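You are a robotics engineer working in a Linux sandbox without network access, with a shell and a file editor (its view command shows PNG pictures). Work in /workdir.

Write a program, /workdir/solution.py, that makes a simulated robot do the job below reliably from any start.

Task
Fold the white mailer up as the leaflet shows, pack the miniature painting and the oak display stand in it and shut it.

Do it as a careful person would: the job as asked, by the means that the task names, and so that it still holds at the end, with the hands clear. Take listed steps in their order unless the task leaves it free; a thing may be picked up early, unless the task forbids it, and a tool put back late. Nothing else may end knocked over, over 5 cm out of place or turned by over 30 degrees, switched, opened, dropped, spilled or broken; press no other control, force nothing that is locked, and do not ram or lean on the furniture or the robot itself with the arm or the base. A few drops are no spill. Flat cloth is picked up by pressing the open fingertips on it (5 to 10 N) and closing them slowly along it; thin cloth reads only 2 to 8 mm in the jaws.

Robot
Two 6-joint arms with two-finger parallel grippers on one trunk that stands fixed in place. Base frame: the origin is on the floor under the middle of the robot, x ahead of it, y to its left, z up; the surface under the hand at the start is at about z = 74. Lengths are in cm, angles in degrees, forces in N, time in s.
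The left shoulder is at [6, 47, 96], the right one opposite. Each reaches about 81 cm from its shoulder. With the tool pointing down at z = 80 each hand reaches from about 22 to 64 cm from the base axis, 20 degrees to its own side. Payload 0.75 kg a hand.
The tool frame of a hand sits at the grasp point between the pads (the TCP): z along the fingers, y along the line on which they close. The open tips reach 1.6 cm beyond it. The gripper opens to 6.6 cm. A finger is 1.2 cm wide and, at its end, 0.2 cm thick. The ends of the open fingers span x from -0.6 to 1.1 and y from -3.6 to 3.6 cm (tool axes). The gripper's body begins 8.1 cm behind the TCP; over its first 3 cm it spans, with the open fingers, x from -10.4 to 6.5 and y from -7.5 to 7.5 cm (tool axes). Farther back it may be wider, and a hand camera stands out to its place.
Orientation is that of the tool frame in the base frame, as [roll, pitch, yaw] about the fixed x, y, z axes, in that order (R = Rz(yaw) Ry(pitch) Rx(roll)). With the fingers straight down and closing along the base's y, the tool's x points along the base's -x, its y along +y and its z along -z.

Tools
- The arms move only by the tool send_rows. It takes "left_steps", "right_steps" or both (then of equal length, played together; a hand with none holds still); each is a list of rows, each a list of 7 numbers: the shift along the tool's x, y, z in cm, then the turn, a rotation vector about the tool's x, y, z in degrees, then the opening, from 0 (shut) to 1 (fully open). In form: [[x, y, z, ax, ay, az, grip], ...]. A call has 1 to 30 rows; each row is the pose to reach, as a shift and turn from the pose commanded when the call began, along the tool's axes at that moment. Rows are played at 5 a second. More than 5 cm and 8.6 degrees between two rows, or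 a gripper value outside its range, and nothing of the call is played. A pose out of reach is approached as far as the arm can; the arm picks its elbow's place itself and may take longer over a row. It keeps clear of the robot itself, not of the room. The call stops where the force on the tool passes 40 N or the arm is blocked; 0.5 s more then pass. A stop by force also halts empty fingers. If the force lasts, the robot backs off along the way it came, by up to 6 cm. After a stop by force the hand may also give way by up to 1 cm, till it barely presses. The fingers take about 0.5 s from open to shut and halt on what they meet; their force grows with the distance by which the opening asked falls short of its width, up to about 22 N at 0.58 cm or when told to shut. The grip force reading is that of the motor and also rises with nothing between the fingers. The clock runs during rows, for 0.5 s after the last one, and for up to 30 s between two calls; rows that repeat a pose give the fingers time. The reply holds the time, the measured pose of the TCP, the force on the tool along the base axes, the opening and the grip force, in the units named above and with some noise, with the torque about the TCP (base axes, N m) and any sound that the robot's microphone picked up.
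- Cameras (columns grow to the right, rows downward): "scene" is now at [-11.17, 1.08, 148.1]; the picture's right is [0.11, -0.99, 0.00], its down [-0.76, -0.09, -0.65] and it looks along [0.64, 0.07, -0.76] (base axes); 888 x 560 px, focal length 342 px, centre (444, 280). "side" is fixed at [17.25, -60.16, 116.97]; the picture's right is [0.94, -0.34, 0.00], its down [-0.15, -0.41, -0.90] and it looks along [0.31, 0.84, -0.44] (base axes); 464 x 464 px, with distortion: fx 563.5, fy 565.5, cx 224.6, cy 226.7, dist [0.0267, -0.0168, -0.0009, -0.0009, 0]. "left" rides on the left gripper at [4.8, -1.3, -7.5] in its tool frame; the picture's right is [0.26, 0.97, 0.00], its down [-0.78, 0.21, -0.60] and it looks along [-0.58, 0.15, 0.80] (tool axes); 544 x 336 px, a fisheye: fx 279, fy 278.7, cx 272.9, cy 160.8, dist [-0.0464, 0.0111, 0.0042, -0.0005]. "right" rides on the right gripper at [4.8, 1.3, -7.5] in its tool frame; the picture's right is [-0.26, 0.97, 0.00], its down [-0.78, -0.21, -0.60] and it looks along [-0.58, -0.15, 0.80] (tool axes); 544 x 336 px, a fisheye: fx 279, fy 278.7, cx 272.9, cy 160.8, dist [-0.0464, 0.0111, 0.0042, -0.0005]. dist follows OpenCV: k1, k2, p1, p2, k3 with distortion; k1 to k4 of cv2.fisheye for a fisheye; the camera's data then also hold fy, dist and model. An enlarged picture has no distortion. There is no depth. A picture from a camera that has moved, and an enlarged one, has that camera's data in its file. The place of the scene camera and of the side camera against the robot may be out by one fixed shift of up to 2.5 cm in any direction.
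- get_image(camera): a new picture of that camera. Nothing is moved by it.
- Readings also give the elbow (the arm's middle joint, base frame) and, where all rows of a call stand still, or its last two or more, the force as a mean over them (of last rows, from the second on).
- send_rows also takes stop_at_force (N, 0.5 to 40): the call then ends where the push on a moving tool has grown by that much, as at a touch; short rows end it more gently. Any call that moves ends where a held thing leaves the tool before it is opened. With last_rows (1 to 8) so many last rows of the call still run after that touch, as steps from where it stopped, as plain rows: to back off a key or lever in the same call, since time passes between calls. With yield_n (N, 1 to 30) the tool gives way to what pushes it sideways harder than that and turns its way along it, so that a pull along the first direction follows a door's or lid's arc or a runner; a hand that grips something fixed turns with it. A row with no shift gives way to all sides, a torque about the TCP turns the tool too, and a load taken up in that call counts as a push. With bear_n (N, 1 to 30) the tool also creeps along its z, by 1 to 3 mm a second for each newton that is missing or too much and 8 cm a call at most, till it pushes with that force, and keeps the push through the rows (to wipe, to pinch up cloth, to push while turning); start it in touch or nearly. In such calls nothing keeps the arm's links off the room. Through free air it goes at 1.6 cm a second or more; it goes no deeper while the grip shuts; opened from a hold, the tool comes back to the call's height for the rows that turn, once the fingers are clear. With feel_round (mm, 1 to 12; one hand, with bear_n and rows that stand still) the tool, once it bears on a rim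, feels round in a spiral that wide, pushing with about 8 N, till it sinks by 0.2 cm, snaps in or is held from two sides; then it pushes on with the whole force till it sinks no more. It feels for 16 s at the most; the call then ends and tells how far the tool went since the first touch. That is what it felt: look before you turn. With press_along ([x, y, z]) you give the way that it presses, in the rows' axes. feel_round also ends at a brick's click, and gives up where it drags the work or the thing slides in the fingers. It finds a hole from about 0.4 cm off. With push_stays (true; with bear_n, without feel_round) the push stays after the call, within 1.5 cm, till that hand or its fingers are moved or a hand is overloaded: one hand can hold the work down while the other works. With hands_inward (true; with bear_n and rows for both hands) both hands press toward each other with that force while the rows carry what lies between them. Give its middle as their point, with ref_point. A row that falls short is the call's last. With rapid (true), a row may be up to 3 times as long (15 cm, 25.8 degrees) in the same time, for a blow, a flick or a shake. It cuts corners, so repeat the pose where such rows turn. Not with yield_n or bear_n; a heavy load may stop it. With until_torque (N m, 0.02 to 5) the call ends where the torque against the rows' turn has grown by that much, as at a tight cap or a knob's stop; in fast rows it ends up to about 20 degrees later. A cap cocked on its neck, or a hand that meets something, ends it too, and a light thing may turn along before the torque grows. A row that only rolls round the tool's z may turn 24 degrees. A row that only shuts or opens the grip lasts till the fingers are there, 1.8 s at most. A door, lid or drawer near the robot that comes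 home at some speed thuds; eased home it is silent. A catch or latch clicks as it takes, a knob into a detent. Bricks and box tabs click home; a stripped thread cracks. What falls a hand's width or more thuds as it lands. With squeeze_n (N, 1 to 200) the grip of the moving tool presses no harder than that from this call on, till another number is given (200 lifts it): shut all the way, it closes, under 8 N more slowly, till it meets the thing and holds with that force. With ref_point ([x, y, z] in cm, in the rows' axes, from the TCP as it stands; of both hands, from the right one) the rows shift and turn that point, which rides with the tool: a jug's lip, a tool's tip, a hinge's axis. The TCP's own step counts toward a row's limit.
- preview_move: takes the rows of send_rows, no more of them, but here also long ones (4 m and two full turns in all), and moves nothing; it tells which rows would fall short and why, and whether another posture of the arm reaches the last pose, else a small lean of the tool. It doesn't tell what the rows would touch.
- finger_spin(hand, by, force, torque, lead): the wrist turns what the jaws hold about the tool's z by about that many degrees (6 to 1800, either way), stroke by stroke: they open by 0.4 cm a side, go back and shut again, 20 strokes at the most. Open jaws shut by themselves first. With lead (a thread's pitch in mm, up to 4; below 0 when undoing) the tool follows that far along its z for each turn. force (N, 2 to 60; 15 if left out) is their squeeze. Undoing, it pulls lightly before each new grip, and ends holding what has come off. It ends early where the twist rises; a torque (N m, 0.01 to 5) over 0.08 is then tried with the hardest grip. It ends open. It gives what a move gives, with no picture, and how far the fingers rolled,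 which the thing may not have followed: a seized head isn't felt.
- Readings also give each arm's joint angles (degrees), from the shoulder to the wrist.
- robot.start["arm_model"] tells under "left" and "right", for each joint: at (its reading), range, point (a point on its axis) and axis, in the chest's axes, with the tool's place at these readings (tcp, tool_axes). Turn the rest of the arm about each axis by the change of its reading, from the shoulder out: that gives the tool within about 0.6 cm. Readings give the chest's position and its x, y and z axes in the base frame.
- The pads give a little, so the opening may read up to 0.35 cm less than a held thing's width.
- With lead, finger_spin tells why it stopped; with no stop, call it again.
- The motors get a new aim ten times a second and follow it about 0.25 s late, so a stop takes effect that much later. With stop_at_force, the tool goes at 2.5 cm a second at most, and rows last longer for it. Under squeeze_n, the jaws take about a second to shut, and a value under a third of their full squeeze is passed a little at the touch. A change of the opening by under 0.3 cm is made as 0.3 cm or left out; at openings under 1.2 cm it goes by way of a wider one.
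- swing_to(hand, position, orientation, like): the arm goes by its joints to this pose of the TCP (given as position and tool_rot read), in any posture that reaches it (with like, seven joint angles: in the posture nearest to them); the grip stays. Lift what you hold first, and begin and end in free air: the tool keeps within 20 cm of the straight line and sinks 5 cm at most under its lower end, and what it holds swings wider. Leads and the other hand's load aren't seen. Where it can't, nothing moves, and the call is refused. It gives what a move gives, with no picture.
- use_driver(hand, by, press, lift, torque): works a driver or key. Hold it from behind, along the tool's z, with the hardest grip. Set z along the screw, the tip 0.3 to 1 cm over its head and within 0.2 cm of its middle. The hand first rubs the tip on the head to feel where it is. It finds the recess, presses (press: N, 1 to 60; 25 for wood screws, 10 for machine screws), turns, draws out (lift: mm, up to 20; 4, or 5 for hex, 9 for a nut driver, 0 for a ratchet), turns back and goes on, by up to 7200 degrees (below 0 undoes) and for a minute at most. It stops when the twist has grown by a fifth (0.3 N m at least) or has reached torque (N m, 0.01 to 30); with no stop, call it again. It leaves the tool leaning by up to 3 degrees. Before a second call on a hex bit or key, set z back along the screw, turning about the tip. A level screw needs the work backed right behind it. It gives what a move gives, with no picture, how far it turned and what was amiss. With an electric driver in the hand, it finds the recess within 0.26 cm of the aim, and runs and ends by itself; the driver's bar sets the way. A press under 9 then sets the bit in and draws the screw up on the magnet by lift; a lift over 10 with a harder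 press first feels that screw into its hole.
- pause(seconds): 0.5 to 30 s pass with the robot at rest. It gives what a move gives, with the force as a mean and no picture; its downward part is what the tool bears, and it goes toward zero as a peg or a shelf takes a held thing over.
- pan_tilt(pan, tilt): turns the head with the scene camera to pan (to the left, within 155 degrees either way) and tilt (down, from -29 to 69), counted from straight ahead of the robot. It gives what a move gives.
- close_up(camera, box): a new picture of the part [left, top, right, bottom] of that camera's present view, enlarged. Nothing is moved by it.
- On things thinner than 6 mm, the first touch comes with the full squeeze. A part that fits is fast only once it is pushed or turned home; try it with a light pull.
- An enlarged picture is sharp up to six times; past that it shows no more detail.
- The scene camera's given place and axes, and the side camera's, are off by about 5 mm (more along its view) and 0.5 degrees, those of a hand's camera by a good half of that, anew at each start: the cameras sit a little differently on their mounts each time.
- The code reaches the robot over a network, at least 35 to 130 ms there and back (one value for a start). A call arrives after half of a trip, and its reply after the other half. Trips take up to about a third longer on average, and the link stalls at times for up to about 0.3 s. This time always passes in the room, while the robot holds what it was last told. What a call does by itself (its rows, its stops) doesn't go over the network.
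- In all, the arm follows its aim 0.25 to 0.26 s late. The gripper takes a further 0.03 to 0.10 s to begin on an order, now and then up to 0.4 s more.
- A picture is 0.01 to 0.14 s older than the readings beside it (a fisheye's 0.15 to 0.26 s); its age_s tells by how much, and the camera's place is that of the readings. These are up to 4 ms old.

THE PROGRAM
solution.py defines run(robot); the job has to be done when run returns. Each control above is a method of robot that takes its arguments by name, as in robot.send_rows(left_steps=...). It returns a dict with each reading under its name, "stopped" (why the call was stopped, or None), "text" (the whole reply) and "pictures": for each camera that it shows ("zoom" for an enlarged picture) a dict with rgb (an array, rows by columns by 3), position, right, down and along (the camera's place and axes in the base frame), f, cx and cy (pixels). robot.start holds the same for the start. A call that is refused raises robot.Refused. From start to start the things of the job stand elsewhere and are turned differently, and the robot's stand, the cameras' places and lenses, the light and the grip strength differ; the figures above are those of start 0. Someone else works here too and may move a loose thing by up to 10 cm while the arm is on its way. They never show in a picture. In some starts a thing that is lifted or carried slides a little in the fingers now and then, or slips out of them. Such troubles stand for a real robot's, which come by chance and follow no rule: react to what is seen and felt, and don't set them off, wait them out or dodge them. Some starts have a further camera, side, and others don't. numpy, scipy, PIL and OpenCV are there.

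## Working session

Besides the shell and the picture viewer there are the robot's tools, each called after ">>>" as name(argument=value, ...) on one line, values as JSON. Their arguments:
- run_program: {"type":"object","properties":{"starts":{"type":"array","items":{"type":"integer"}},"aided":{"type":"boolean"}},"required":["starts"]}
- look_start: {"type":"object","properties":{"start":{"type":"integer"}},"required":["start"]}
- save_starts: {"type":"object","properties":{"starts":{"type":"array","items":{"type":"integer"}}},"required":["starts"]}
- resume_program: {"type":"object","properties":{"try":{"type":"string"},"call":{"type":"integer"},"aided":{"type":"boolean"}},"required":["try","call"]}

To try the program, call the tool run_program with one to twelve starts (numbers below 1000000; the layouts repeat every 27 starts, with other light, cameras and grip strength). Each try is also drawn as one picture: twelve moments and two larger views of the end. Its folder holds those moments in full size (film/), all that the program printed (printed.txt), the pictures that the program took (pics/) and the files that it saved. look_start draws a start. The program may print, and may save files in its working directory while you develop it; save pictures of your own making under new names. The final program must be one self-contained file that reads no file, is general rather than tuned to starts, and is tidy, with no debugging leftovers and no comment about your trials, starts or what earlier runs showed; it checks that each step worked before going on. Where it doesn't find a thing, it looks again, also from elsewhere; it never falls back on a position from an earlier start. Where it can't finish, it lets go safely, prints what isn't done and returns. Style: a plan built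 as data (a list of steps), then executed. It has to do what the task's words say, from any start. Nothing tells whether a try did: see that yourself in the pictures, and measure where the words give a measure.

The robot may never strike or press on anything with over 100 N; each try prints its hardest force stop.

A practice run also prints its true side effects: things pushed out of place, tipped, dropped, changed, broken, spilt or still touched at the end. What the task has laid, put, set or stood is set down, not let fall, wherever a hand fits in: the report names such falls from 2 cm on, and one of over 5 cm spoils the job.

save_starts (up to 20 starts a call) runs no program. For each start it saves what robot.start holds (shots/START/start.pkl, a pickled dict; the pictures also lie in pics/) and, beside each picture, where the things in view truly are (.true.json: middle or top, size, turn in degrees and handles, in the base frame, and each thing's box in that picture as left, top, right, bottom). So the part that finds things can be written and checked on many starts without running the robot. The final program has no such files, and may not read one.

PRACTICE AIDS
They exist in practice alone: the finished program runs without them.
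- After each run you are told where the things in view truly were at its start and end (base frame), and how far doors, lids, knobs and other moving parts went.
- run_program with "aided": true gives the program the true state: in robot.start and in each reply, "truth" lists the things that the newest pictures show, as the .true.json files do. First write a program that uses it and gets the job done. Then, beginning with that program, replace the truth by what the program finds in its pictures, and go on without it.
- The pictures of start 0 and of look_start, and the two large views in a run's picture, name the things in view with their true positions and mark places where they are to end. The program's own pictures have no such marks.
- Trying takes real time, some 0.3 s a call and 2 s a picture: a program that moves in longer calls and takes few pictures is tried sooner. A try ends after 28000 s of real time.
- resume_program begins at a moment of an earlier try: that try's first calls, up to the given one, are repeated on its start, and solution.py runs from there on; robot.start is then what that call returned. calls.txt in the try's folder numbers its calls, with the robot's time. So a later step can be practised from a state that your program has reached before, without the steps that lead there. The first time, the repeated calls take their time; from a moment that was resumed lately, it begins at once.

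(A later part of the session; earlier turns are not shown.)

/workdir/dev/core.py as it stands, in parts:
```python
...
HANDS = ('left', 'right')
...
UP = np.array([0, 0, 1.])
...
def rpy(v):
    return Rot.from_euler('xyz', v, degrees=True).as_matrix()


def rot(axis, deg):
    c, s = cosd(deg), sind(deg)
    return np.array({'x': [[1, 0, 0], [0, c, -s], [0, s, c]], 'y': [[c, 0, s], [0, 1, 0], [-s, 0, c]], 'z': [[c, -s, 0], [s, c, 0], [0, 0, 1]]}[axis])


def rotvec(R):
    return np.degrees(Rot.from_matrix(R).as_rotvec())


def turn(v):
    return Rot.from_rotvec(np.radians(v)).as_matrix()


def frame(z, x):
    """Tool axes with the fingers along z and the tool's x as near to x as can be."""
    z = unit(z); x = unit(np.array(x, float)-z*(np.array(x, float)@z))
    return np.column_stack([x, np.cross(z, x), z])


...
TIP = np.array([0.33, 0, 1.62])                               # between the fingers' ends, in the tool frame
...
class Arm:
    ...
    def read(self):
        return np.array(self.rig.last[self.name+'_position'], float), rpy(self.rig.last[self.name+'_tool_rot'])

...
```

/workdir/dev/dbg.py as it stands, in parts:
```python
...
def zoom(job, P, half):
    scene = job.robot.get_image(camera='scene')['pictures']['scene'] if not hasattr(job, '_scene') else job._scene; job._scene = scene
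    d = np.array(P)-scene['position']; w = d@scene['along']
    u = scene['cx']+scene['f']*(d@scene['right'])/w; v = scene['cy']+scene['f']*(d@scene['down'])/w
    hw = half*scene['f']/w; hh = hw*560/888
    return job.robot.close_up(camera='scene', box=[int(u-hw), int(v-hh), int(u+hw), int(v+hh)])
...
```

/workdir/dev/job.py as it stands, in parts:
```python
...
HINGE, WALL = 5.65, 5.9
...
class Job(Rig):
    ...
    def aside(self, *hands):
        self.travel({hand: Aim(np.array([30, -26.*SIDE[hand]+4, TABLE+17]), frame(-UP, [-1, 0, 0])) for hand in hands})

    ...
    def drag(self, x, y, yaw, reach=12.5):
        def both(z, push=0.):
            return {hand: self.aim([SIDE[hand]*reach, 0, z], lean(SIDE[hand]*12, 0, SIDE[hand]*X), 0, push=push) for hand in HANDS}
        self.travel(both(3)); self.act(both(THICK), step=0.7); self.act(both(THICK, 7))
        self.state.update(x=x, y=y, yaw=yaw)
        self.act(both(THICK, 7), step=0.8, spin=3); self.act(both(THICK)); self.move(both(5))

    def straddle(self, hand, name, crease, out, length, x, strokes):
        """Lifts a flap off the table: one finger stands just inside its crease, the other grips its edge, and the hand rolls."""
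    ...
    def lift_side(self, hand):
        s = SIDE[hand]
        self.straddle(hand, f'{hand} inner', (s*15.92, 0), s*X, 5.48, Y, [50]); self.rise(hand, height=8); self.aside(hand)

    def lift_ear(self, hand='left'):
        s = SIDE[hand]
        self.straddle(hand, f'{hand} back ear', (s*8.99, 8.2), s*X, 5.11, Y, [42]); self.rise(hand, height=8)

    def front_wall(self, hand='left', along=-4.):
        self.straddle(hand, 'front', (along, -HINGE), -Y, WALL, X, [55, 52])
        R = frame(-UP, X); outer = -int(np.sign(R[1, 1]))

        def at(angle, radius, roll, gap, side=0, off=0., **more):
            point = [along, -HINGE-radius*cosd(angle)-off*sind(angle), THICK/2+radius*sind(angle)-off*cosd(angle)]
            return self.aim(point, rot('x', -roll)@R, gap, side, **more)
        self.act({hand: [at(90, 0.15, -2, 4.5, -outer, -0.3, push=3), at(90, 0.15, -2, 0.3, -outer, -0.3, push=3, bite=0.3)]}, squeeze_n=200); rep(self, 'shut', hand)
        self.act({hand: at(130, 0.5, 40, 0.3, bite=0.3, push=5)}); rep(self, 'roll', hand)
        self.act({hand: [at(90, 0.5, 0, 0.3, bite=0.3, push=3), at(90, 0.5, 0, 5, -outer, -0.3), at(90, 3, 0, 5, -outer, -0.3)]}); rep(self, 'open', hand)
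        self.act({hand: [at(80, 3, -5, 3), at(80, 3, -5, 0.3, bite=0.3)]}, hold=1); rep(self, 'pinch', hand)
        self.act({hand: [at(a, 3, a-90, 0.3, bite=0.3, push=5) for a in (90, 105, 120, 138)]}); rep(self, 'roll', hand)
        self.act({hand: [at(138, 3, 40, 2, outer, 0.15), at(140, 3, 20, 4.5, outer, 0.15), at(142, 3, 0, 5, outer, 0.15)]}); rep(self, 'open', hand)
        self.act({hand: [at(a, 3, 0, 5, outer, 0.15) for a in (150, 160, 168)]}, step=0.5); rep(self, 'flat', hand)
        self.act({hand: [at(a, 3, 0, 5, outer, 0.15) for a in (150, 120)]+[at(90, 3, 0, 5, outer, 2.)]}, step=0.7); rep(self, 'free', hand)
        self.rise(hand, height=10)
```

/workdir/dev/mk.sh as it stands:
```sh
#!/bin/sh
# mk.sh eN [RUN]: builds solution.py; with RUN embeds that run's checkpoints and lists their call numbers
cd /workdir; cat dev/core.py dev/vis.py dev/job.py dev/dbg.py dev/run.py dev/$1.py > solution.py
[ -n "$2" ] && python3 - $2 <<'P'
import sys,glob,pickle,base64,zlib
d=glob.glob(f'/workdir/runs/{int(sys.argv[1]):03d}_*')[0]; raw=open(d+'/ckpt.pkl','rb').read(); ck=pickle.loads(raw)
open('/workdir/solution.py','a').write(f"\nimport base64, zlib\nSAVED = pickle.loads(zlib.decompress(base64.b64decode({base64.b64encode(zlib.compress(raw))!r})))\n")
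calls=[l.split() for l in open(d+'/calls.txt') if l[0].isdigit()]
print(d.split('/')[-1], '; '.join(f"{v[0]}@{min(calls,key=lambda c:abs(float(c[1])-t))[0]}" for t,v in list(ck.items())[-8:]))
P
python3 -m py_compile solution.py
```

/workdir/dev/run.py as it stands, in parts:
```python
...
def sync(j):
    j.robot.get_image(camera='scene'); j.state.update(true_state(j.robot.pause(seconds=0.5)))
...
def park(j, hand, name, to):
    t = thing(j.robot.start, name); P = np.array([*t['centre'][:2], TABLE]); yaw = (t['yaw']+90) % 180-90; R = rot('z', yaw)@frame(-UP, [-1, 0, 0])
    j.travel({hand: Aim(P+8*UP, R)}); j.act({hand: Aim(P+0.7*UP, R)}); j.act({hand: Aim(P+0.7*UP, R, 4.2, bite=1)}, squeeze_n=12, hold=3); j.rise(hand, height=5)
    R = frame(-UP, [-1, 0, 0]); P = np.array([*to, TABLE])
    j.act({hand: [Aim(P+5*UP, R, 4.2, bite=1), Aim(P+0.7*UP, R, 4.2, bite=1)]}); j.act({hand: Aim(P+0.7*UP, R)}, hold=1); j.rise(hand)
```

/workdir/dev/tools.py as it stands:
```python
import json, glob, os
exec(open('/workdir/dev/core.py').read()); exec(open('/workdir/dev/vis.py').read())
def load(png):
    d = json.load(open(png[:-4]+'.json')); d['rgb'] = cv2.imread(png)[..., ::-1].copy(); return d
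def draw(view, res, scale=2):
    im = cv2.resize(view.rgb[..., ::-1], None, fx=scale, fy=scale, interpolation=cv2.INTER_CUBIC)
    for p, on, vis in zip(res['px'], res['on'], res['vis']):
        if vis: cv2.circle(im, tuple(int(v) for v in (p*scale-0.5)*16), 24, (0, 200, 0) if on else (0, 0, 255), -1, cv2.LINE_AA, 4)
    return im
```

View /workdir/runs/005_start0/pics/005_zoom.png

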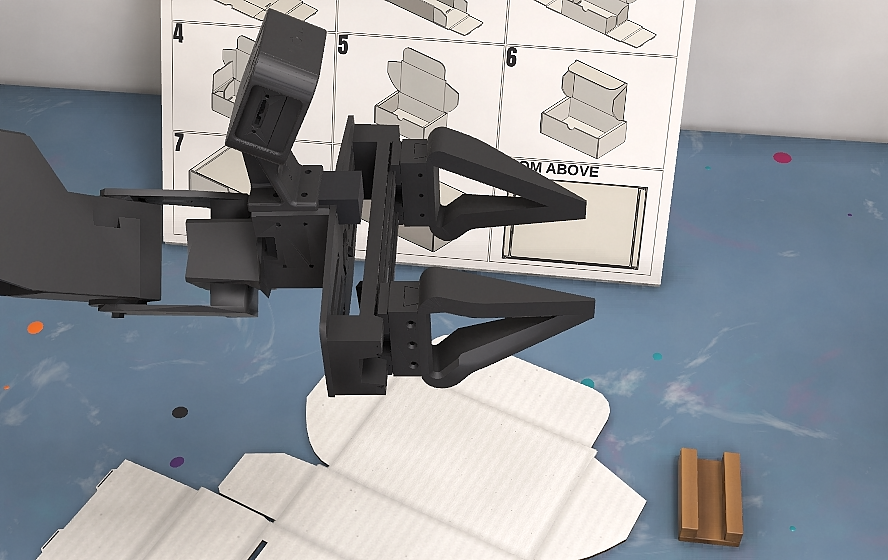

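View /workdir/tmp/b.png

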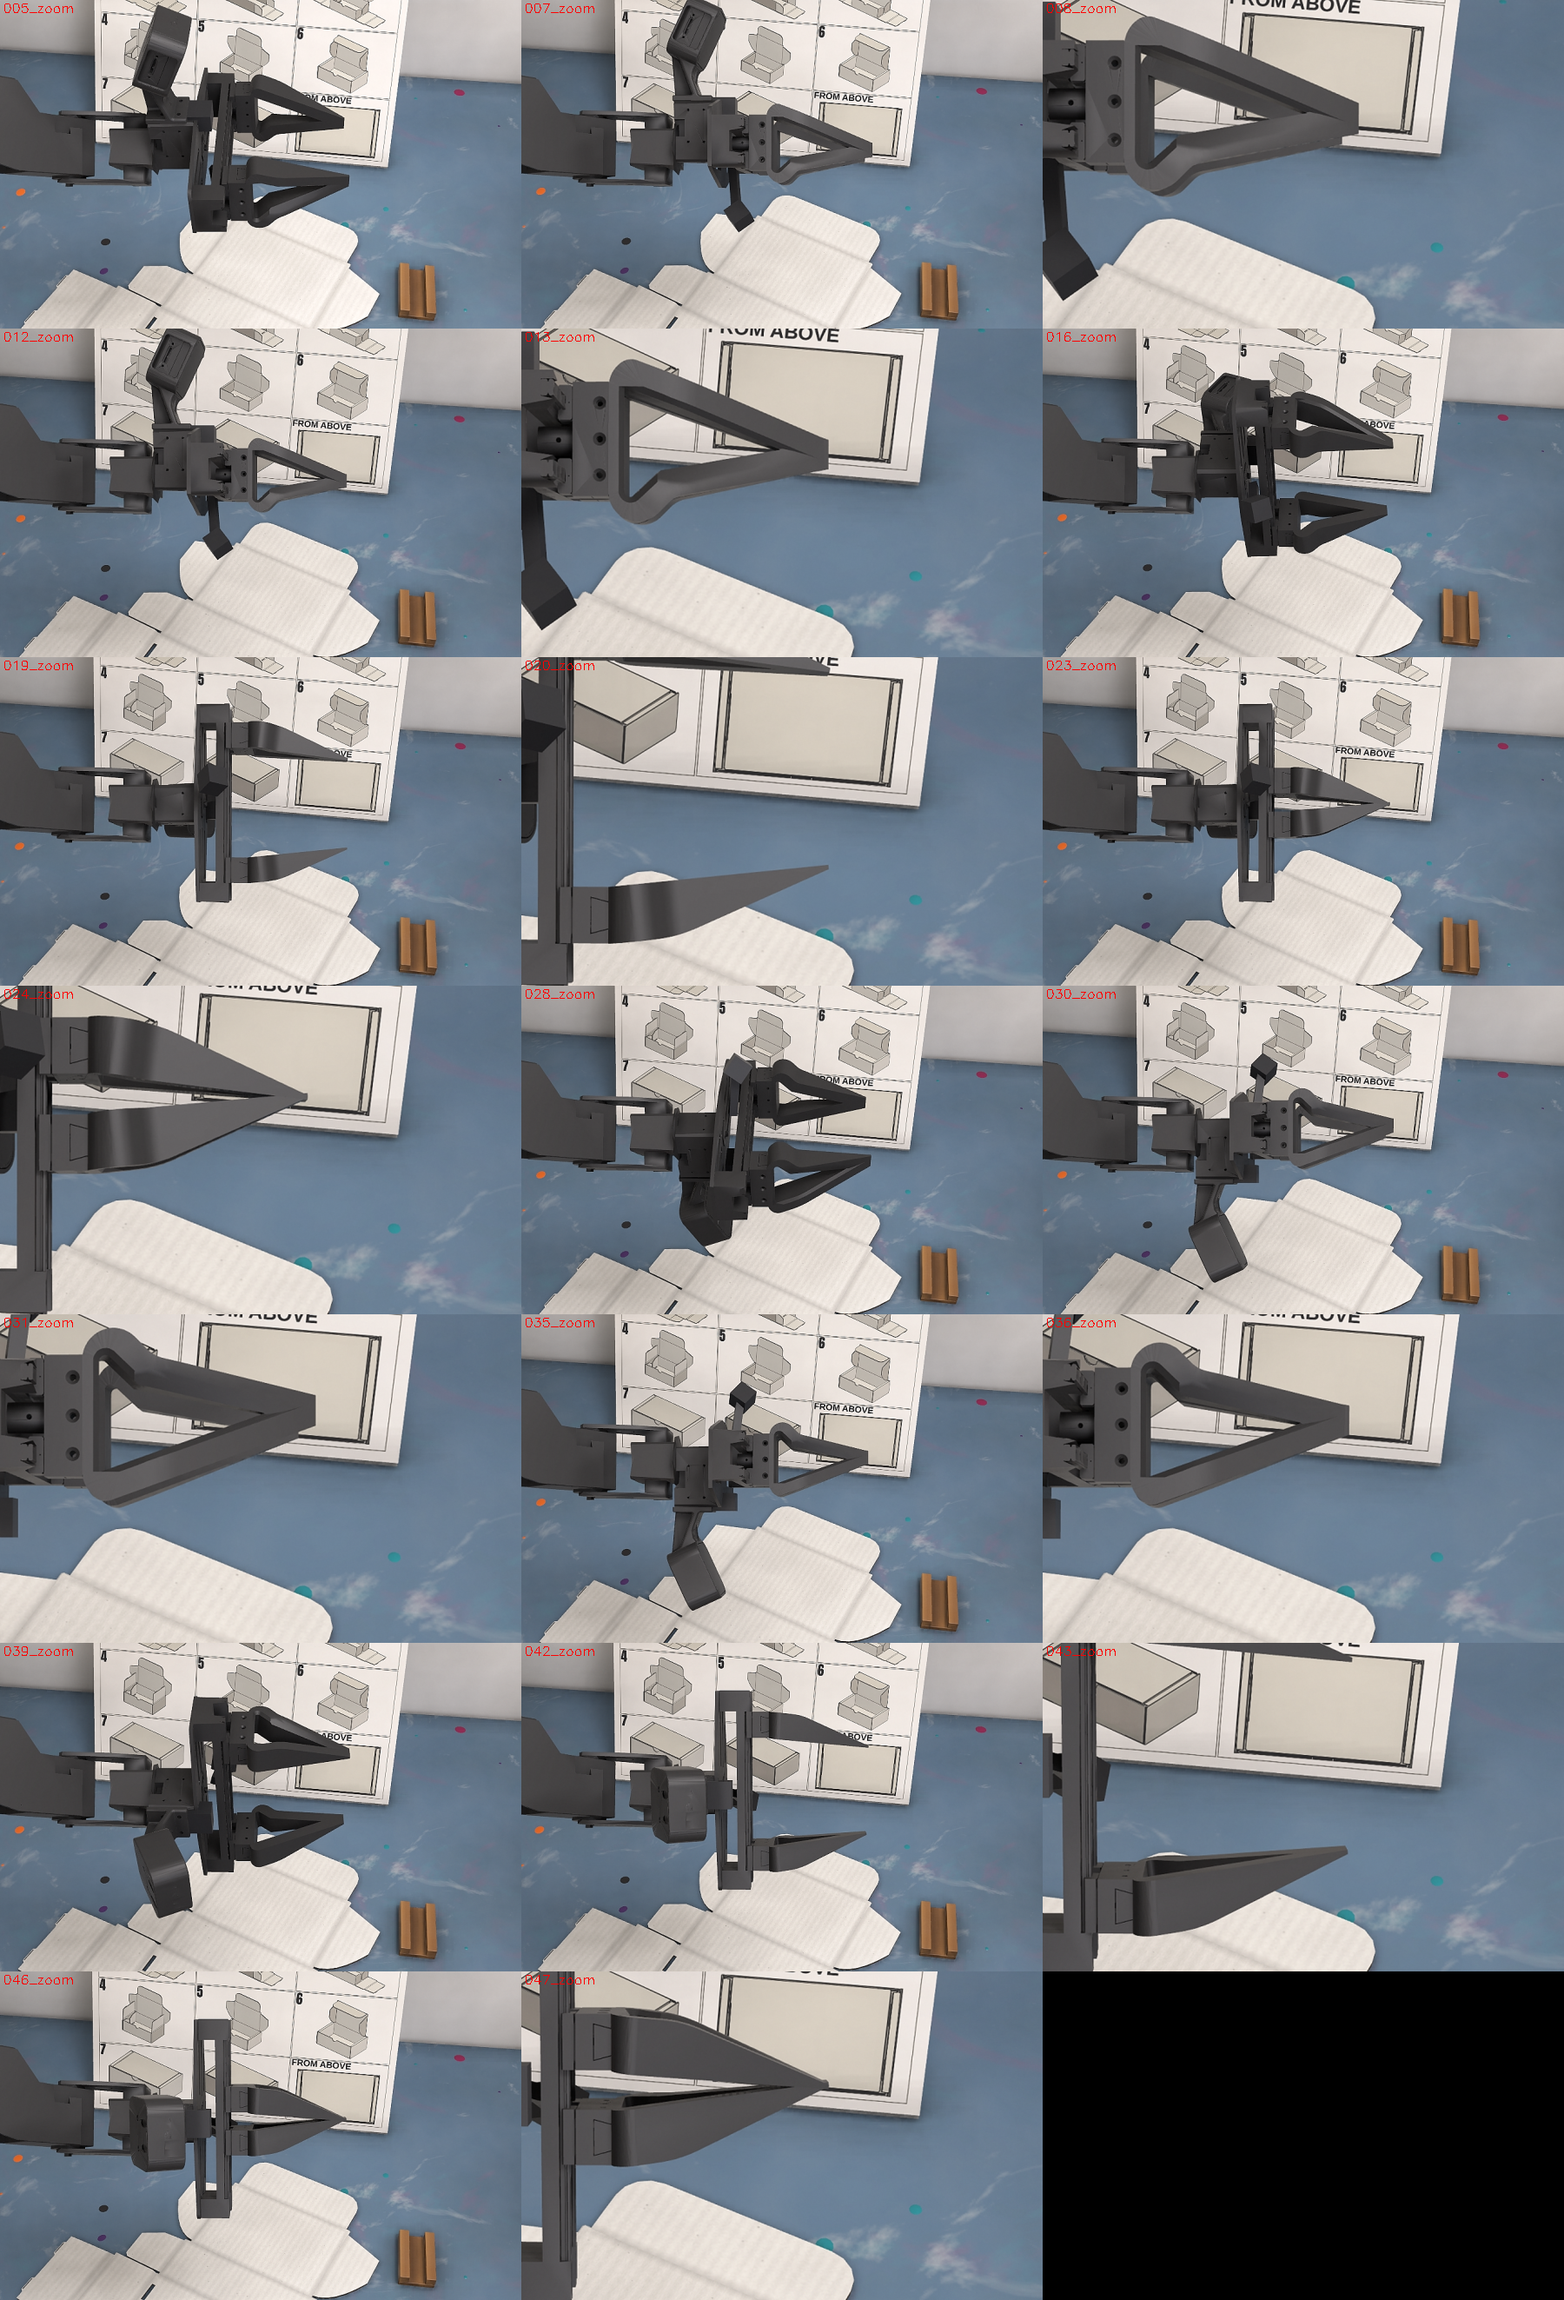

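```bash
cd /workdir; cat > dev/e8.py <<'E'
STEPS = [('begin', begin), ('park', lambda j: park(j, 'right', 'oak display stand', (48, -28))),
         ('drag', lambda j: (j.drag(33., 1, -90), j.aside(*HANDS), sync(j))),
         ('sideL', lambda j: j.lift_side('left')), ('sideR', lambda j: j.lift_side('right')),
         ('drag2', lambda j: (j.drag(33., 9, -65), j.aside(*HANDS), sync(j))),
         ('ear', lambda j: j.lift_ear()),
         ('front', lambda j: (j.front_wall('left', 4.), j.aside('left'), zoom(j, j.origin, 25)))]
E
dev/mk.sh e8; python3 dev/mock.py 4
```

```text
begin t=10: r stretch 3.9 @16,2,24
park t=22: 
drag t=37: 
sideL t=62: l table 2.2 rail@-17,-0,2
sideR t=88: r table 2.2 rail@17,-0,2
drag2 t=102: 
ear t=120: 
FAILED front the left hand cannot reach [29.9  3.1 81. ] ['<lambda>:637', 'front_wall:544', 'straddle:524']
front t=120: 
```

```bash
cd /workdir; python3 - <<'P'
s=open('dev/job.py').read()
s=s.replace("self.straddle(hand, 'front', (along, -HINGE), -Y, WALL, X, [55, 52])\n        R = frame(-UP, X)","self.straddle(hand, 'front', (along, -HINGE), -Y, WALL, -X, [55, 52])\n        R = frame(-UP, -X)")
open('dev/job.py','w').write(s)
P
dev/mk.sh e8; python3 dev/mock.py 4 ear
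```

```text
ear t=120: 
front t=170: l stretch 5.9 @4,-3,2; l fcard -0.1 finger/front@4,-7,1; l table 1.5 rail@4,-7,3
```

>>> run_program(starts=[4], aided=true)

```text
start 4: the program ran to its end; ended at 231 s after 147 calls; force stops 0; side effects: none; picture: runs/028_start4/film.png
truly, at the start (base frame, cm): white mailer middle [36.2, 12.9, 74.1], turned -126.0 degrees; miniature painting middle [35.5, 42.6, 74.9], turned -35.0 degrees; white mailer inside top [36.5, 12.7, 74.3], turned -126.0 degrees; oak display stand middle [43.8, -13.6, 74.8], turned -30.0 degrees; white mailer right wall top middle [27.1, 0.2, 74.1], turned to 0.0 degrees (shut 90.0, open 0.0); white mailer right outer wall middle [29.0, 2.9, 74.1], turned to -0.0 degrees (shut 90.0, open 0.0); white mailer right inner wall middle [25.2, -2.4, 74.1], turned to 0.0 degrees (shut 90.0, open 0.0); white mailer right back ear middle [36.4, -1.4, 74.1], turned to 0.0 degrees (shut 90.0, open 0.0); white mailer right front ear middle [22.6, 8.5, 74.1], turned to -0.0 degrees (shut 90.0, open 0.0); white mailer right lid wing middle [44.1, -5.5, 74.1], turned to 0.0 degrees (shut 90.0, open 0.0); white mailer back wall middle [43.2, 7.9, 74.1], turned to -0.0 degrees (shut 90.0, open 0.0); white mailer front wall middle [29.2, 17.9, 74.1], turned to 0.0 degrees (shut 90.0, open 0.0); white mailer lid middle [50.1, 3.0, 74.1], turned to -0.0 degrees (shut 90.0, open 0.0); white mailer left front ear middle [36.0, 27.2, 74.1], turned to -0.0 degrees (shut 90.0, open 0.0); white mailer left inner wall middle [47.2, 28.2, 74.1], turned to 0.0 degrees (shut 90.0, open 0.0); white mailer left wall top middle [45.3, 25.6, 74.1], turned to 0.0 degrees (shut 90.0, open 0.0)
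truly, at the end (base frame, cm): white mailer middle [38.9, 10.3, 74.2], turned -71.0 degrees; miniature painting middle [35.5, 42.6, 74.9], turned -35.0 degrees; white mailer inside top [39.3, 10.4, 74.3], turned -71.0 degrees; oak display stand middle [47.7, -27.4, 74.8], turned 1.0 degrees; white mailer left inner wall middle [33.0, 27.9, 75.3], turned to 22.1 degrees (shut 90.0, open 0.0); white mailer left wall top middle [33.9, 25.1, 74.2], turned to 0.0 degrees (shut 90.0, open 0.0); white mailer left outer wall middle [35.0, 21.9, 74.2], turned to 0.0 degrees (shut 90.0, open 0.0); white mailer left front ear middle [27.2, 18.5, 74.3], turned to 0.2 degrees (shut 90.0, open 0.0); white mailer left back ear middle [43.3, 23.8, 74.9], turned to 17.5 degrees (shut 90.0, open 0.0); white mailer right front ear middle [34.5, -3.3, 74.3], turned to 0.1 degrees (shut 90.0, open 0.0); white mailer right inner wall middle [44.8, -7.3, 75.3], turned to 22.5 degrees (shut 90.0, open 0.0); white mailer left lid wing middle [51.8, 25.6, 74.2], turned to 0.2 degrees (shut 90.0, open 0.0); white mailer front wall middle [30.8, 7.6, 74.3], turned to 2.5 degrees (shut 90.0, open 0.0); white mailer right wall top middle [43.9, -4.5, 74.2], turned to 0.2 degrees (shut 90.0, open 0.0); white mailer back wall middle [47.1, 13.0, 74.2], turned to -0.0 degrees (shut 90.0, open 0.0); white mailer right outer wall middle [42.8, -1.4, 74.2], turned to 0.0 degrees (shut 90.0, open 0.0)
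truly, parts that move: white mailer right wall top turns from 90 (shut) to 0 (open) degrees: 0 at the start, 0 to 0.3 on the way, 0.2 at the end; white mailer right outer wall turns from 90 (shut) to 0 (open) degrees: -0 at the start, -0.1 to 0.2 on the way, 0 at the end; white mailer right inner wall turns from 90 (shut) to 0 (open) degrees: 0 at the start, 0 to 53 on the way, 22.5 at the end; white mailer right back ear turns from 90 (shut) to 0 (open) degrees: 0 at the start, 0 to 0.1 on the way, 0.1 at the end; white mailer right front ear turns from 90 (shut) to 0 (open) degrees: -0 at the start, -0 to 0.1 on the way, 0.1 at the end; white mailer right lid wing turns from 90 (shut) to 0 (open) degrees: 0 at the start, 0 to 0.2 on the way, 0.2 at the end; white mailer back wall turns from 90 (shut) to 0 (open) degrees: -0 at the start, -0.8 to -0 on the way, -0 at the end; white mailer front wall turns from 90 (shut) to 0 (open) degrees: 0 at the start, 0 to 3.1 on the way, 2.5 at the end
Rin=23
   box 33.8,3.0,-98 Lin=22 Rin=23
== drag2
   box 33.5,9.1,-71 Lin=22 Rin=23
== ear
look left [ 0.01 -0.33 -0.02 -0.61  0.31 -1.25] [ 33.31   9.11 -70.83] {'left back ear': 0} 171 289
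look left [ 0.05 -0.28  0.02 -0.39 -0.14 -1.27] [ 33.25   9.08 -70.78] {} 149 274
down l: [-8.8   8.33  0.3 ] miss0.2 gap 5.92 g0 F[-11.  -6.  10.] box 33.5,9.1,-71 Lin=22
close l: [-8.84  8.37  0.3 ] miss0.3 gap 5.12 g10 F[-16.  -9.  25.] box 33.5,9.2,-70 Lin=22
roll l: [-8.73  8.75  0.63] miss0.7 gap 4.98 g8 F[-12.  -3.  21.] box 33.5,9.2,-71 LbE=45 Lin=22
back l: [-8.69  8.27  0.3 ] miss0.1 gap 5.88 g0 F[10.  5. -3.] box 33.5,9.1,-71 LbE=18 Lin=22
   box 33.5,9.1,-71 LbE=18 Lin=22 Rin=23
== front
look left [-0.09 -0.28 -0.04 -1.06  0.02 -1.18] [ 33.45   8.87 -70.84] {'front': 1} 56 185
look left [-0.07 -0.25 -0.17 -0.88 -0.03 -1.16] [ 33.47   8.83 -70.85] {} 58 180
down l: [ 3.75 -5.32  0.23] miss0.3 gap 6.48 g0 F[-9. -1.  4.] box 33.5,9.1,-71 LbE=18 Lin=22 Rin=23
close l: [ 3.79 -5.31  0.21] miss0.2 gap 6.15 g10 F[-17.  -4.  22.] box 33.4,9.0,-71 LbE=18 Lin=22 Rin=23
roll l: [ 3.46 -5.59 -0.06] miss0.7 gap 4.63 g0 F[-17.  -9.  16.] box 33.4,9.0,-71 LbE=18 Rin=23 f=2
back l: [ 4.  -5.2  0.2] miss0.1 gap 6.54 g0 F[12. -1. 13.] box 33.6,8.8,-70 LbE=18 Lin=22 Rin=23 f=2
close l: [ 4.07 -5.5   0.24] miss0.2 gap 5.17 g5 F[-3. -3. 11.] box 34.3,9.0,-70 LbE=18 Lin=22 Rin=23 f=3
roll l: [ 3.72 -5.71  0.03] miss0.6 gap 3.74 g0 F[-17. -10.   8.] box 34.6,9.1,-70 LbE=18 Lin=22 Rin=23 f=2
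back l: [ 4.13 -5.22  0.22] miss0.2 gap 6.59 g0 F[14.  1. 10.] box 34.9,9.1,-70 tilt1 LbE=18 Lin=22 Rin=23
shut l: [ 3.78 -5.37  0.18] miss0.3 gap 0.0 g20 F[-11.  -3.   6.] box 39.0,10.6,-70 tilt1 LbE=18 Lin=22 Rin=22
roll l: [ 3.61 -5.32 -0.07] miss0.7 gap 0.0 g20 F[-18.  -9.   6.] box 39.1,10.5,-70 tilt1 LbE=18 Lin=22 Rin=22
open l: [ 3.93 -5.21  2.65] miss0.5 gap 4.97 g0 F[-2. -0. -8.] box 38.8,10.3,-71 LbE=18 Lin=22 Rin=22 f=2
pinch l: [ 3.97 -6.07  2.77] miss0.3 gap 0.0 g20 F[ 5.  0. -2.] box 38.8,10.3,-71 LbE=18 Lin=22 Rin=22 f=2
roll l: [ 3.72 -3.21  1.36] miss0.9 gap 0.0 g20 F[-20. -10.   6.] box 38.8,10.3,-71 LbE=18 Lin=22 Rin=22 f=2
open l: [ 3.93 -3.51  1.63] miss0.5 gap 5.1 g0 F[20.  5. -5.] box 38.9,10.3,-71 LbE=18 Lin=22 Rin=22 f=2
flat l: [ 3.95 -2.58  0.91] miss0.2 gap 5.1 g0 F[-15.  -5.   5.] box 38.9,10.3,-71 LbE=18 Rin=22 f=2
free l: [ 3.83 -7.61  2.67] miss0.5 gap 5.1 g0 F[19.  5. -6.] box 38.9,10.3,-71 LbE=18 Lin=22 Rin=22 f=2
   box 38.9,10.3,-71 LbE=18 Lin=22 Rin=22 f=2
```

```bash
cd /workdir; head -32 runs/028_start4/printed.txt; ls runs/028_start4/pics | grep png | tr '\n' ' '; dev/mk.sh e8 28
```

```text
== begin
look left [-0.04 -0.33  0.09 -1.13 -0.29 -1.39] [  36.2    12.92 -125.96] {} 242 343
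look right [-0.12  0.45  0.22 -0.27 -1.42  3.02] [  36.21   12.89 -125.94] {} 246 339
   box 36.2,12.9,-126 
== park
   box 36.2,12.9,-126 
== drag
   box 33.8,2.5,-97 
== sideL
look left [-0.02 -0.34  0.12 -0.69 -0.19 -1.18] [ 33.7    2.56 -97.31] {'left inner': 1} 105 180
look left [-0.03 -0.28  0.02 -0.73 -0.49 -1.17] [ 33.7    2.53 -97.36] {} 105 175
down l: [-15.75   0.05   0.29] miss0.2 gap 6.31 g0 F[-1. -1. 10.] box 33.8,2.5,-97 
close l: [-16.05   0.11   0.24] miss0.5 gap 5.54 g8 F[-10. -12.  22.] box 33.9,2.7,-97 
roll l: [-15.78   0.65   0.73] miss0.8 gap 5.45 g8 F[-10.  -6.  23.] box 33.8,2.7,-97 Lin=53
back l: [-15.7    0.2    0.29] miss0.2 gap 6.24 g0 F[ 8. 10. -7.] box 33.7,2.5,-98 Lin=22
   box 33.7,2.5,-98 Lin=22
== sideR
look right [-0.16  0.42  0.17 -0.34 -1.27  3.49] [ 33.84   2.63 -98.56] {'right inner': 0} 108 175
look right [-0.19  0.46  0.03 -0.29 -1.29  3.55] [ 33.88   2.62 -98.61] {} 106 174
down r: [15.51  0.03  0.47] miss0.2 gap 6.3 g0 F[ 4. -1.  6.] box 33.7,2.5,-98 Lin=22
close r: [15.66  0.13  0.3 ] miss0.2 gap 5.85 g10 F[17. -8. 23.] box 33.8,2.6,-98 Lin=22
roll r: [15.85  0.06  0.54] miss0.4 gap 5.38 g10 F[ 22. -11.  22.] box 33.8,2.7,-98 Lin=22 Rin=53
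back r: [15.47 -0.03  0.31] miss0.1 gap 6.27 g0 F[-13.   7.  -6.] box 33.8,3.0,-98 Lin=22 Rin=23
   box 33.8,3.0,-98 Lin=22 Rin=23
== drag2
   box 33.5,9.1,-71 Lin=22 Rin=23
== ear
look left [ 0.01 -0.33 -0.02 -0.61  0.31 -1.25] [ 33.31   9.11 -70.83] {'left back ear': 0} 171 289
look left [ 0.05 -0.28  0.02 -0.39 -0.14 -1.27] [ 33.25   9.08 -70.78] {} 149 274
down l: [-8.8   8.33  0.3 ] miss0.2 gap 5.92 g0 F[-11.  -6.  10.] box 33.5,9.1,-71 Lin=22
close l: [-8.84  8.37  0.3 ] miss0.3 gap 5.12 g10 F[-16.  -9.  25.] box 33.5,9.2,-70 Lin=22
roll l: [-8.73  8.75  0.63] miss0.7 gap 4.98 g8 F[-12.  -3.  21.] box 33.5,9.2,-71 LbE=45 Lin=22
000_left.png 000_right.png 000_scene.png 000_side.png 001_left.png 002_right.png 008_left.png 010_right.png 012_scene.png 024_scene.png 036_scene.png 039_scene.png 044_left.png 049_left.png 066_scene.png 071_right.png 076_right.png 093_scene.png 104_scene.png 107_scene.png 112_left.png 117_left.png 131_scene.png 135_left.png 141_left.png 169_scene.png 170_zoom.png 172_scene.png 028_start4 begin@10; park@20; drag@32; sideL@54; sideR@76; drag2@88; ear@109; front@145
```

```bash
cd /workdir; python3 - <<'P'
import cv2,numpy as np
ims=[cv2.imread(f'runs/028_start4/pics/{n}.png') for n in ('135_left','141_left','049_left','117_left')]
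cv2.imwrite('tmp/a.png',np.vstack([np.hstack(ims[:2]),np.hstack(ims[2:])]))
P
```

```text
(no output)
```

View /workdir/tmp/a.png

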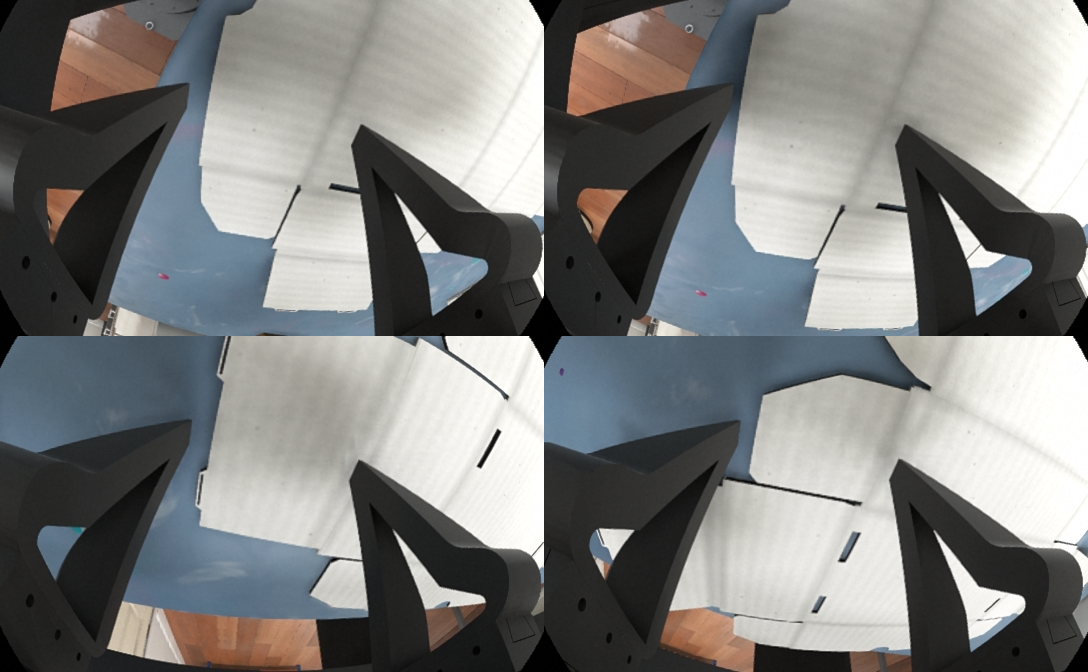

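```bash
cd /workdir; cat > tmp/t1.py <<'E'
exec(open('/workdir/dev/tools.py').read())
import pickle
np.set_printoptions(precision=2,suppress=True,linewidth=200)
T=pickle.load(open('runs/028_start4/trace.pkl','rb'))
def show(t0,t1,h,shift,twist,box):
    for cmd,r in T:
        if t0<=r['time']<=t1:
            p=np.array(r[h+'_position']);R=rpy(r[h+'_tool_rot']); c=p+R@TIP+shift; Rt=turn(twist)@R; g=r[h+'_finger_gap']
            B=rot('z',box[2]); o=np.array([*box[:2],74])
            pc,Rc=cmd[h]
            print(f"{r['time']:.1f}",B.T@(c-Rt[:,1]*g/2-o),B.T@(c+Rt[:,1]*g/2-o),g,r[h+'_gripper_force'],'F',B.T@r[h+'_contact_force'],'T',B.T@r[h+'_torque'],'roll',np.degrees(np.arcsin(Rt[2,1])).round(2),'cmd-read',B.T@(pc+Rc@TIP-p-R@TIP),B.T@rotvec(Rc@R.T))
print([round(r['time']) for c,r in T])
show(45,66,'left',[-0.03,-0.28,0.02],[-0.73,-0.49,-1.17],(33.7,2.53,-97.36))
print()
show(150,178,'left',[-0.07,-0.25,-0.17],[-0.88,-0.03,-1.16],(33.47,8.83,-70.85))
E
python3 tmp/t1.py
```

```text
[2, 3, 5, 10, 12, 18, 19, 21, 22, 25, 26, 28, 34, 35, 36, 40, 41, 42, 46, 56, 57, 58, 59, 60, 61, 62, 63, 64, 64, 66, 67, 68, 73, 76, 77, 84, 92, 92, 94, 95, 95, 96, 97, 98, 99, 100, 101, 102, 104, 108, 111, 113, 118, 125, 126, 127, 130, 131, 132, 136, 146, 146, 148, 148, 149, 150, 151, 152, 153, 154, 155, 156, 158, 161, 164, 165, 171, 172, 173, 174, 175, 176, 177, 178, 179, 180, 181, 182, 183, 188, 192, 192, 194, 198, 202, 205, 207, 211, 213, 216, 219, 221, 223, 225, 228]
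45.9 [-23.43  -6.53  17.33] [-29.96  -7.38  17.34] 6.59 0.0 F [ 7.97 10.1  -2.6 ] T [ 0.27 -0.29  0.03] roll 0.06 cmd-read [-0.22 -0.05  0.5 ] [ 0.08 -0.47  0.29]
56.1 [-22.02   0.05   6.88] [-15.73   0.12   7.08] 6.3 0.1 F [ -7.13 -10.4    1.8 ] T [ 0.34 -0.14 -0.03] roll 1.77 cmd-read [ 0.23  0.02 -0.25] [-0.32 -0.32 -0.21]
57.1 [-21.96   0.16   3.07] [-15.66   0.2    3.27] 6.3 0.0 F [1.01 0.74 4.6 ] T [-0.27  0.22  0.01] roll 1.87 cmd-read [-0.03 -0.36 -0.74] [-0.68 -0.12  0.19]
58.4 [-22.12   0.05   0.93] [-15.82   0.07   1.15] 6.3 0.2 F [2.52 3.15 5.3 ] T [-0.31  0.23 -0.09] roll 2.07 cmd-read [-0.06 -0.34 -0.59] [-0.7  -0.28  0.  ]
59.2 [-22.13  -0.07   0.81] [-15.83  -0.04   1.06] 6.3 0.0 F [2.36 4.34 1.5 ] T [-0.15  0.17 -0.08] roll 2.27 cmd-read [ 0.26 -0.13 -0.08] [-0.08 -0.55 -0.39]
60.0 [-22.01  -0.1    0.79] [-15.71  -0.13   1.07] 6.3 0.1 F [-1.26 -1.17 -1.9 ] T [-0.04 -0.03  0.04] roll 2.56 cmd-read [0.46 0.33 0.25] [ 0.48 -0.63  0.13]
60.9 [-22.15   0.02   0.86] [-15.85   0.02   1.08] 6.3 0.0 F [-4.9  -6.58 -1.2 ] T [ 0.29 -0.21  0.04] roll 1.97 cmd-read [0.42 0.2  0.23] [ 0.19 -0.76 -0.11]
62.0 [-21.99  -0.09   0.79] [-15.7   -0.1    1.04] 6.3 0.1 F [ -5.61 -10.4    3.6 ] T [ 0.38 -0.17 -0.05] roll 2.27 cmd-read [ 0.19  0.09 -0.35] [-0.51 -0.3   0.28]
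62.8 [-22.    -0.04   0.69] [-15.7   -0.01   0.96] 6.3 0.0 F [-5.74 -9.41  4.8 ] T [-0.16  0.18 -0.07] roll 2.47 cmd-read [ 0.33  0.17 -0.25] [ 0.12 -0.42 -0.05]
63.6 [-22.     0.11   0.74] [-15.71   0.1    1.  ] 6.3 0.0 F [-2.3  -2.51 -5.9 ] T [ 0.25 -0.17  0.07] roll 2.37 cmd-read [0.59 0.41 0.76] [ 1.11 -1.08 -0.1 ]
64.5 [-21.96  -0.02   0.77] [-15.66  -0.01   1.03] 6.3 0.1 F [-0.52  0.94 -2.9 ] T [ 0.31 -0.12 -0.01] roll 2.37 cmd-read [0.36 0.06 0.25] [ 0.17 -0.59 -0.05]
65.7 [-22.06   0.03   0.05] [-15.75   0.04   0.29] 6.31 0.1 F [-0.67 -1.09 10.2 ] T [-0.38  0.31  0.12] roll 2.17 cmd-read [ 0.18 -0.09 -0.42] [-0.38 -0.46  0.06]

150.1 [-14.93   8.24   0.7 ] [-8.97  8.27  1.01] 5.96 0.1 F [ 9.25  6.53 -7.5 ] T [-0.15  0.32 -0.1 ] roll 2.94 cmd-read [ 0.43 -0.08  0.9 ] [ 0.45 -1.54 -0.29]
151.2 [-14.91   8.06   0.54] [-8.96  8.09  0.87] 5.96 0.0 F [3.19 2.17 4.2 ] T [ 0.03  0.05 -0.03] roll 3.14 cmd-read [-0.3  -0.34 -0.62] [-0.88  0.36  0.02]
152.0 [-15.07   7.92   0.42] [-9.12  7.95  0.7 ] 5.96 0.0 F [ 1.35  1.75 -1.3 ] T [ 0.27 -0.32 -0.08] roll 2.74 cmd-read [ 0.1  -0.1   0.15] [-0.41 -0.46 -0.06]
152.8 [-14.87   8.     0.45] [-8.92  8.01  0.79] 5.96 0.1 F [ 6.7   4.98 -6.7 ] T [-0.25  0.28  0.1 ] roll 3.24 cmd-read [0.59 0.32 1.04] [ 0.64 -1.68  0.18]
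153.7 [-15.04   8.01   0.54] [-9.09  8.04  0.84] 5.96 0.0 F [ 4.69  3.45 -8.4 ] T [ 0.19 -0.32  0.  ] roll 2.94 cmd-read [0.42 0.09 0.88] [ 0.52 -1.2   0.17]
154.9 [-15.1    8.06  -0.15] [-9.19  8.1   0.13] 5.92 0.0 F [-10.6   -5.53   9.7 ] T [-0.23  0.19 -0.02] roll 2.74 cmd-read [ 0.19 -0.2  -0.48] [-0.3  -0.37  0.  ]
156.0 [-15.09   8.09  -0.17] [-9.12  8.13  0.13] 5.98 0.6 F [-9.19 -6.34 16.5 ] T [0.43 0.16 0.01] roll 2.84 cmd-read [-0.44 -0.58 -1.03] [-1.09  0.93 -0.2 ]
157.5 [-14.35   8.11  -0.13] [-9.23  8.14  0.13] 5.12 9.6 F [-16.27  -8.75  25.  ] T [ 0.35 -0.87  0.03] roll 2.84 cmd-read [-0.55 -0.85 -1.62] [-1.4   1.72 -0.13]
161.1 [-12.84   8.37   3.75] [-9.11  8.51  0.45] 4.98 8.5 F [-11.86  -2.76  21.4 ] T [ 0.37 -0.68  0.2 ] roll -41.56 cmd-read [-0.36 -1.1  -1.83] [-2.93  1.58 -1.17]
164.0 [-14.96   8.03  -0.17] [-9.09  8.04  0.13] 5.88 0.0 F [10.15  4.84 -2.7 ] T [-0.11  0.4  -0.05] roll 2.94 cmd-read [0.2  0.1  0.51] [ 0.08 -1.19  0.35]
165.4 [-14.79   8.04   7.62] [-8.92  8.07  7.96] 5.88 0.1 F [-1.49 -0.01 -8.6 ] T [ 0.19 -0.32  0.05] roll 3.34 cmd-read [0.46 0.22 1.04] [ 0.6  -1.37  0.04]
171.3 [  3.67 -11.91   6.32] [ 3.7  -5.43  6.57] 6.48 0.1 F [-17.63  -1.08   1.5 ] T [-0.07 -0.38  0.  ] roll 2.24 cmd-read [ 0.22 -0.38  0.12] [-0.34 -0.19  0.31]
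172.3 [  3.91 -11.96   2.58] [ 3.85 -5.49  2.84] 6.48 0.0 F [ 4.92 -0.76  4.9 ] T [-0.08  0.35  0.06] roll 2.32 cmd-read [-0.25 -0.19 -0.39] [-0.54  0.06 -0.02]
173.4 [  4.09 -11.62   0.91] [ 4.08 -5.15  1.23] 6.48 0.0 F [-15.05  -2.18   3.2 ] T [-0.07  0.36  0.07] roll 2.83 cmd-read [ 0.36 -0.02 -0.08] [-0.56 -0.81 -0.18]
174.4 [  4.03 -11.67   0.75] [ 4.06 -5.2   1.07] 6.48 0.1 F [10.8   1.54 -0.7 ] T [0.03 0.39 0.03] roll 2.83 cmd-read [ 0.17 -0.4   0.5 ] [-0.81 -0.87 -0.07]
175.2 [  3.74 -11.74   0.66] [ 3.75 -5.27  0.94] 6.48 0.1 F [ 7.11 -0.25 -6.7 ] T [ 0.08 -0.36 -0.07] roll 2.53 cmd-read [ 0.49 -0.2   1.38] [-0.47 -1.62  0.18]
176.2 [  4.15 -11.75   0.89] [ 4.11 -5.28  1.18] 6.48 0.1 F [-4.32  0.97 -4.5 ] T [-0.11  0.14  0.01] roll 2.53 cmd-read [ 0.94 -0.29  1.5 ] [-0.41 -2.61 -0.23]
177.2 [  4.14 -11.8    0.77] [ 4.16 -5.33  1.04] 6.48 0.0 F [10.59  0.03 -0.4 ] T [ 0.1   0.42 -0.03] roll 2.43 cmd-read [ 0.17 -0.23  0.53] [-0.55 -0.86  0.01]
178.0 [  3.88 -11.79   0.76] [ 3.89 -5.31  1.04] 6.48 0.0 F [-6.61  0.18  0.1 ] T [ 0.   -0.39 -0.02] roll 2.43 cmd-read [ 0.14 -0.24  0.38] [-0.58 -0.62  0.18]
```

```bash
cd /workdir; sed -i '/^print(\[round/,$d' tmp/t1.py; cat >> tmp/t1.py <<'E'
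show(178.5,193,'left',[-0.07,-0.25,-0.17],[-0.88,-0.03,-1.16],(33.47,8.83,-70.85))
print()
show(66,74,'left',[-0.03,-0.28,0.02],[-0.73,-0.49,-1.17],(33.7,2.53,-97.36))
print()
show(101.5,109,'right',[-0.19,0.46,0.03],[-0.29,-1.29,3.55],(33.88,2.62,-98.61))
E
python3 tmp/t1.py; head -12 runs/027_start4/printed.txt
```

```text
179.0 [  4.02 -11.75   0.81] [ 4.04 -5.27  1.1 ] 6.48 0.1 F [-8.75 -1.41  3.9 ] T [ 0.03  0.41 -0.03] roll 2.53 cmd-read [ 0.34 -0.31  0.13] [-0.66 -0.99  0.06]
179.8 [  4.13 -11.75   0.8 ] [ 4.16 -5.27  1.07] 6.48 0.0 F [ 7.62 -0.    1.4 ] T [0.09 0.4  0.  ] roll 2.43 cmd-read [ 0.05 -0.31  0.31] [-0.58 -0.63  0.22]
181.1 [  3.72 -11.8   -0.04] [ 3.75 -5.32  0.24] 6.48 0.0 F [-9.12 -0.96  4.5 ] T [-0.11  0.39  0.08] roll 2.43 cmd-read [ 0.34 -0.19 -0.15] [-0.53 -0.46  0.22]
182.1 [  3.78 -11.78  -0.07] [ 3.77 -5.3   0.22] 6.48 0.1 F [-7.51 -0.89 15.2 ] T [0.32 0.3  0.09] roll 2.53 cmd-read [-0.44 -0.4  -1.18] [-1.09  1.25  0.14]
183.4 [  3.8  -11.46  -0.07] [ 3.79 -5.32  0.21] 6.15 10.0 F [-17.35  -3.93  21.5 ] T [ 0.7  -0.27  0.  ] roll 2.63 cmd-read [-0.71 -0.13 -1.81] [-1.32  1.87  0.34]
188.1 [ 3.55 -8.23  3.75] [ 3.46 -5.6  -0.06] 4.63 0.1 F [-16.55  -8.65  15.8 ] T [0.33 0.01 0.22] roll -55.35 cmd-read [-0.27 -0.07 -0.97] [-0.32  0.32 -0.1 ]
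191.5 [  4.01 -11.74  -0.05] [ 4.   -5.21  0.2 ] 6.54 0.0 F [11.98 -0.56 13.1 ] T [0.35 0.5  0.25] roll 2.23 cmd-read [-0.36 -0.54 -0.67] [-0.42  0.89 -0.24]
192.3 [  3.99 -11.75  -0.06] [ 4.   -5.21  0.21] 6.55 0.0 F [-12.33  -1.97   8.5 ] T [ 0.23 -0.43 -0.05] roll 2.43 cmd-read [-0.26 -0.56 -0.7 ] [-0.7   0.99  0.04]

66.8 [-22.06   0.03   0.05] [-15.76   0.07   0.29] 6.31 0.1 F [-3.77 -6.74 11.8 ] T [ 0.37 -0.19  0.21] roll 2.17 cmd-read [-0.16 -0.55 -0.84] [-1.23  0.27 -0.44]
68.3 [-21.59   0.08   0.03] [-16.05   0.1    0.24] 5.54 8.4 F [ -9.51 -12.22  22.  ] T [ 0.52 -0.36  0.04] roll 2.17 cmd-read [ 0.05 -0.85 -1.4 ] [-1.72  0.77 -0.4 ]
72.7 [-19.26   0.44   4.92] [-15.78   0.64   0.73] 5.45 8.0 F [-9.82 -5.91 23.2 ] T [ 0.47 -0.67  0.18] roll -50.29 cmd-read [-0.1  -1.29 -1.97] [-3.84  0.62 -0.98]

102.1 [15.52  0.04  0.34] [21.81  0.01  0.05] 6.29 0.0 F [ 1.14 -1.55  9.7 ] T [ 0.31 -0.1   0.03] roll -2.65 cmd-read [ 0.77 -0.35 -1.11] [-0.8  -1.8   0.25]
103.6 [15.65  0.13  0.3 ] [21.5   0.12  0.07] 5.85 9.5 F [17.15 -8.43 22.9 ] T [0.37 0.66 0.03] roll -2.25 cmd-read [ 0.7  -0.56 -1.81] [-0.95 -2.24  0.13]
108.0 [15.85  0.05  0.54] [19.24 -0.04  4.71] 5.38 9.9 F [ 22.43 -10.56  22.3 ] T [ 0.17  0.46 -0.08] roll 50.93 cmd-read [ 0.4  -0.27 -1.9 ] [-1.16 -1.11  0.53]
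left mount [-0.15 -0.04 -0.  ] 1.0
right mount [ 0.03 -0.04 -0.25] 1.0
look left [-0.12 -0.21  0.14 -1.5   1.32 -1.46] [  36.21   12.91 -126.  ] {} 105 196
look left [-0.09 -0.32  0.1  -1.1   0.97 -1.24] [  36.21   12.92 -126.  ] {} 88 148
look left [-0.08 -0.29  0.01 -0.99  0.74 -1.17] [  36.18   12.83 -126.13] {} 94 143
hover l: [-4.01 -5.28  0.98] miss0.0 gap 6.59 g0 F[-1. -3. -8.] box 36.2,12.9,-126 
down l: [-3.98 -5.29  0.3 ] miss0.0 gap 6.59 g0 F[ 1. -2. 10.] box 36.2,12.9,-126 
close l: [-4.01 -5.44  0.31] miss0.1 gap 6.12 g10 F[ -4. -17.  26.] box 36.1,13.0,-126 
55 l: [-4.21 -5.59  0.44] miss0.4 gap 5.59 g10 F[ -2. -19.  22.] box 36.2,12.9,-125 f=58
open l: [-3.92 -5.34  0.29] miss0.1 gap 6.52 g0 F[0. 7. 1.] box 36.4,12.7,-126 f=25
close l: [-3.92 -5.49  0.29] miss0.2 gap 5.05 g3 F[ -1. -15.  19.] box 36.3,12.8,-126 f=25
50 l: [-4.06 -5.44  0.49] miss0.2 gap 4.77 g5 F[ -2. -15.  12.] box 36.3,12.8,-126 f=78
```

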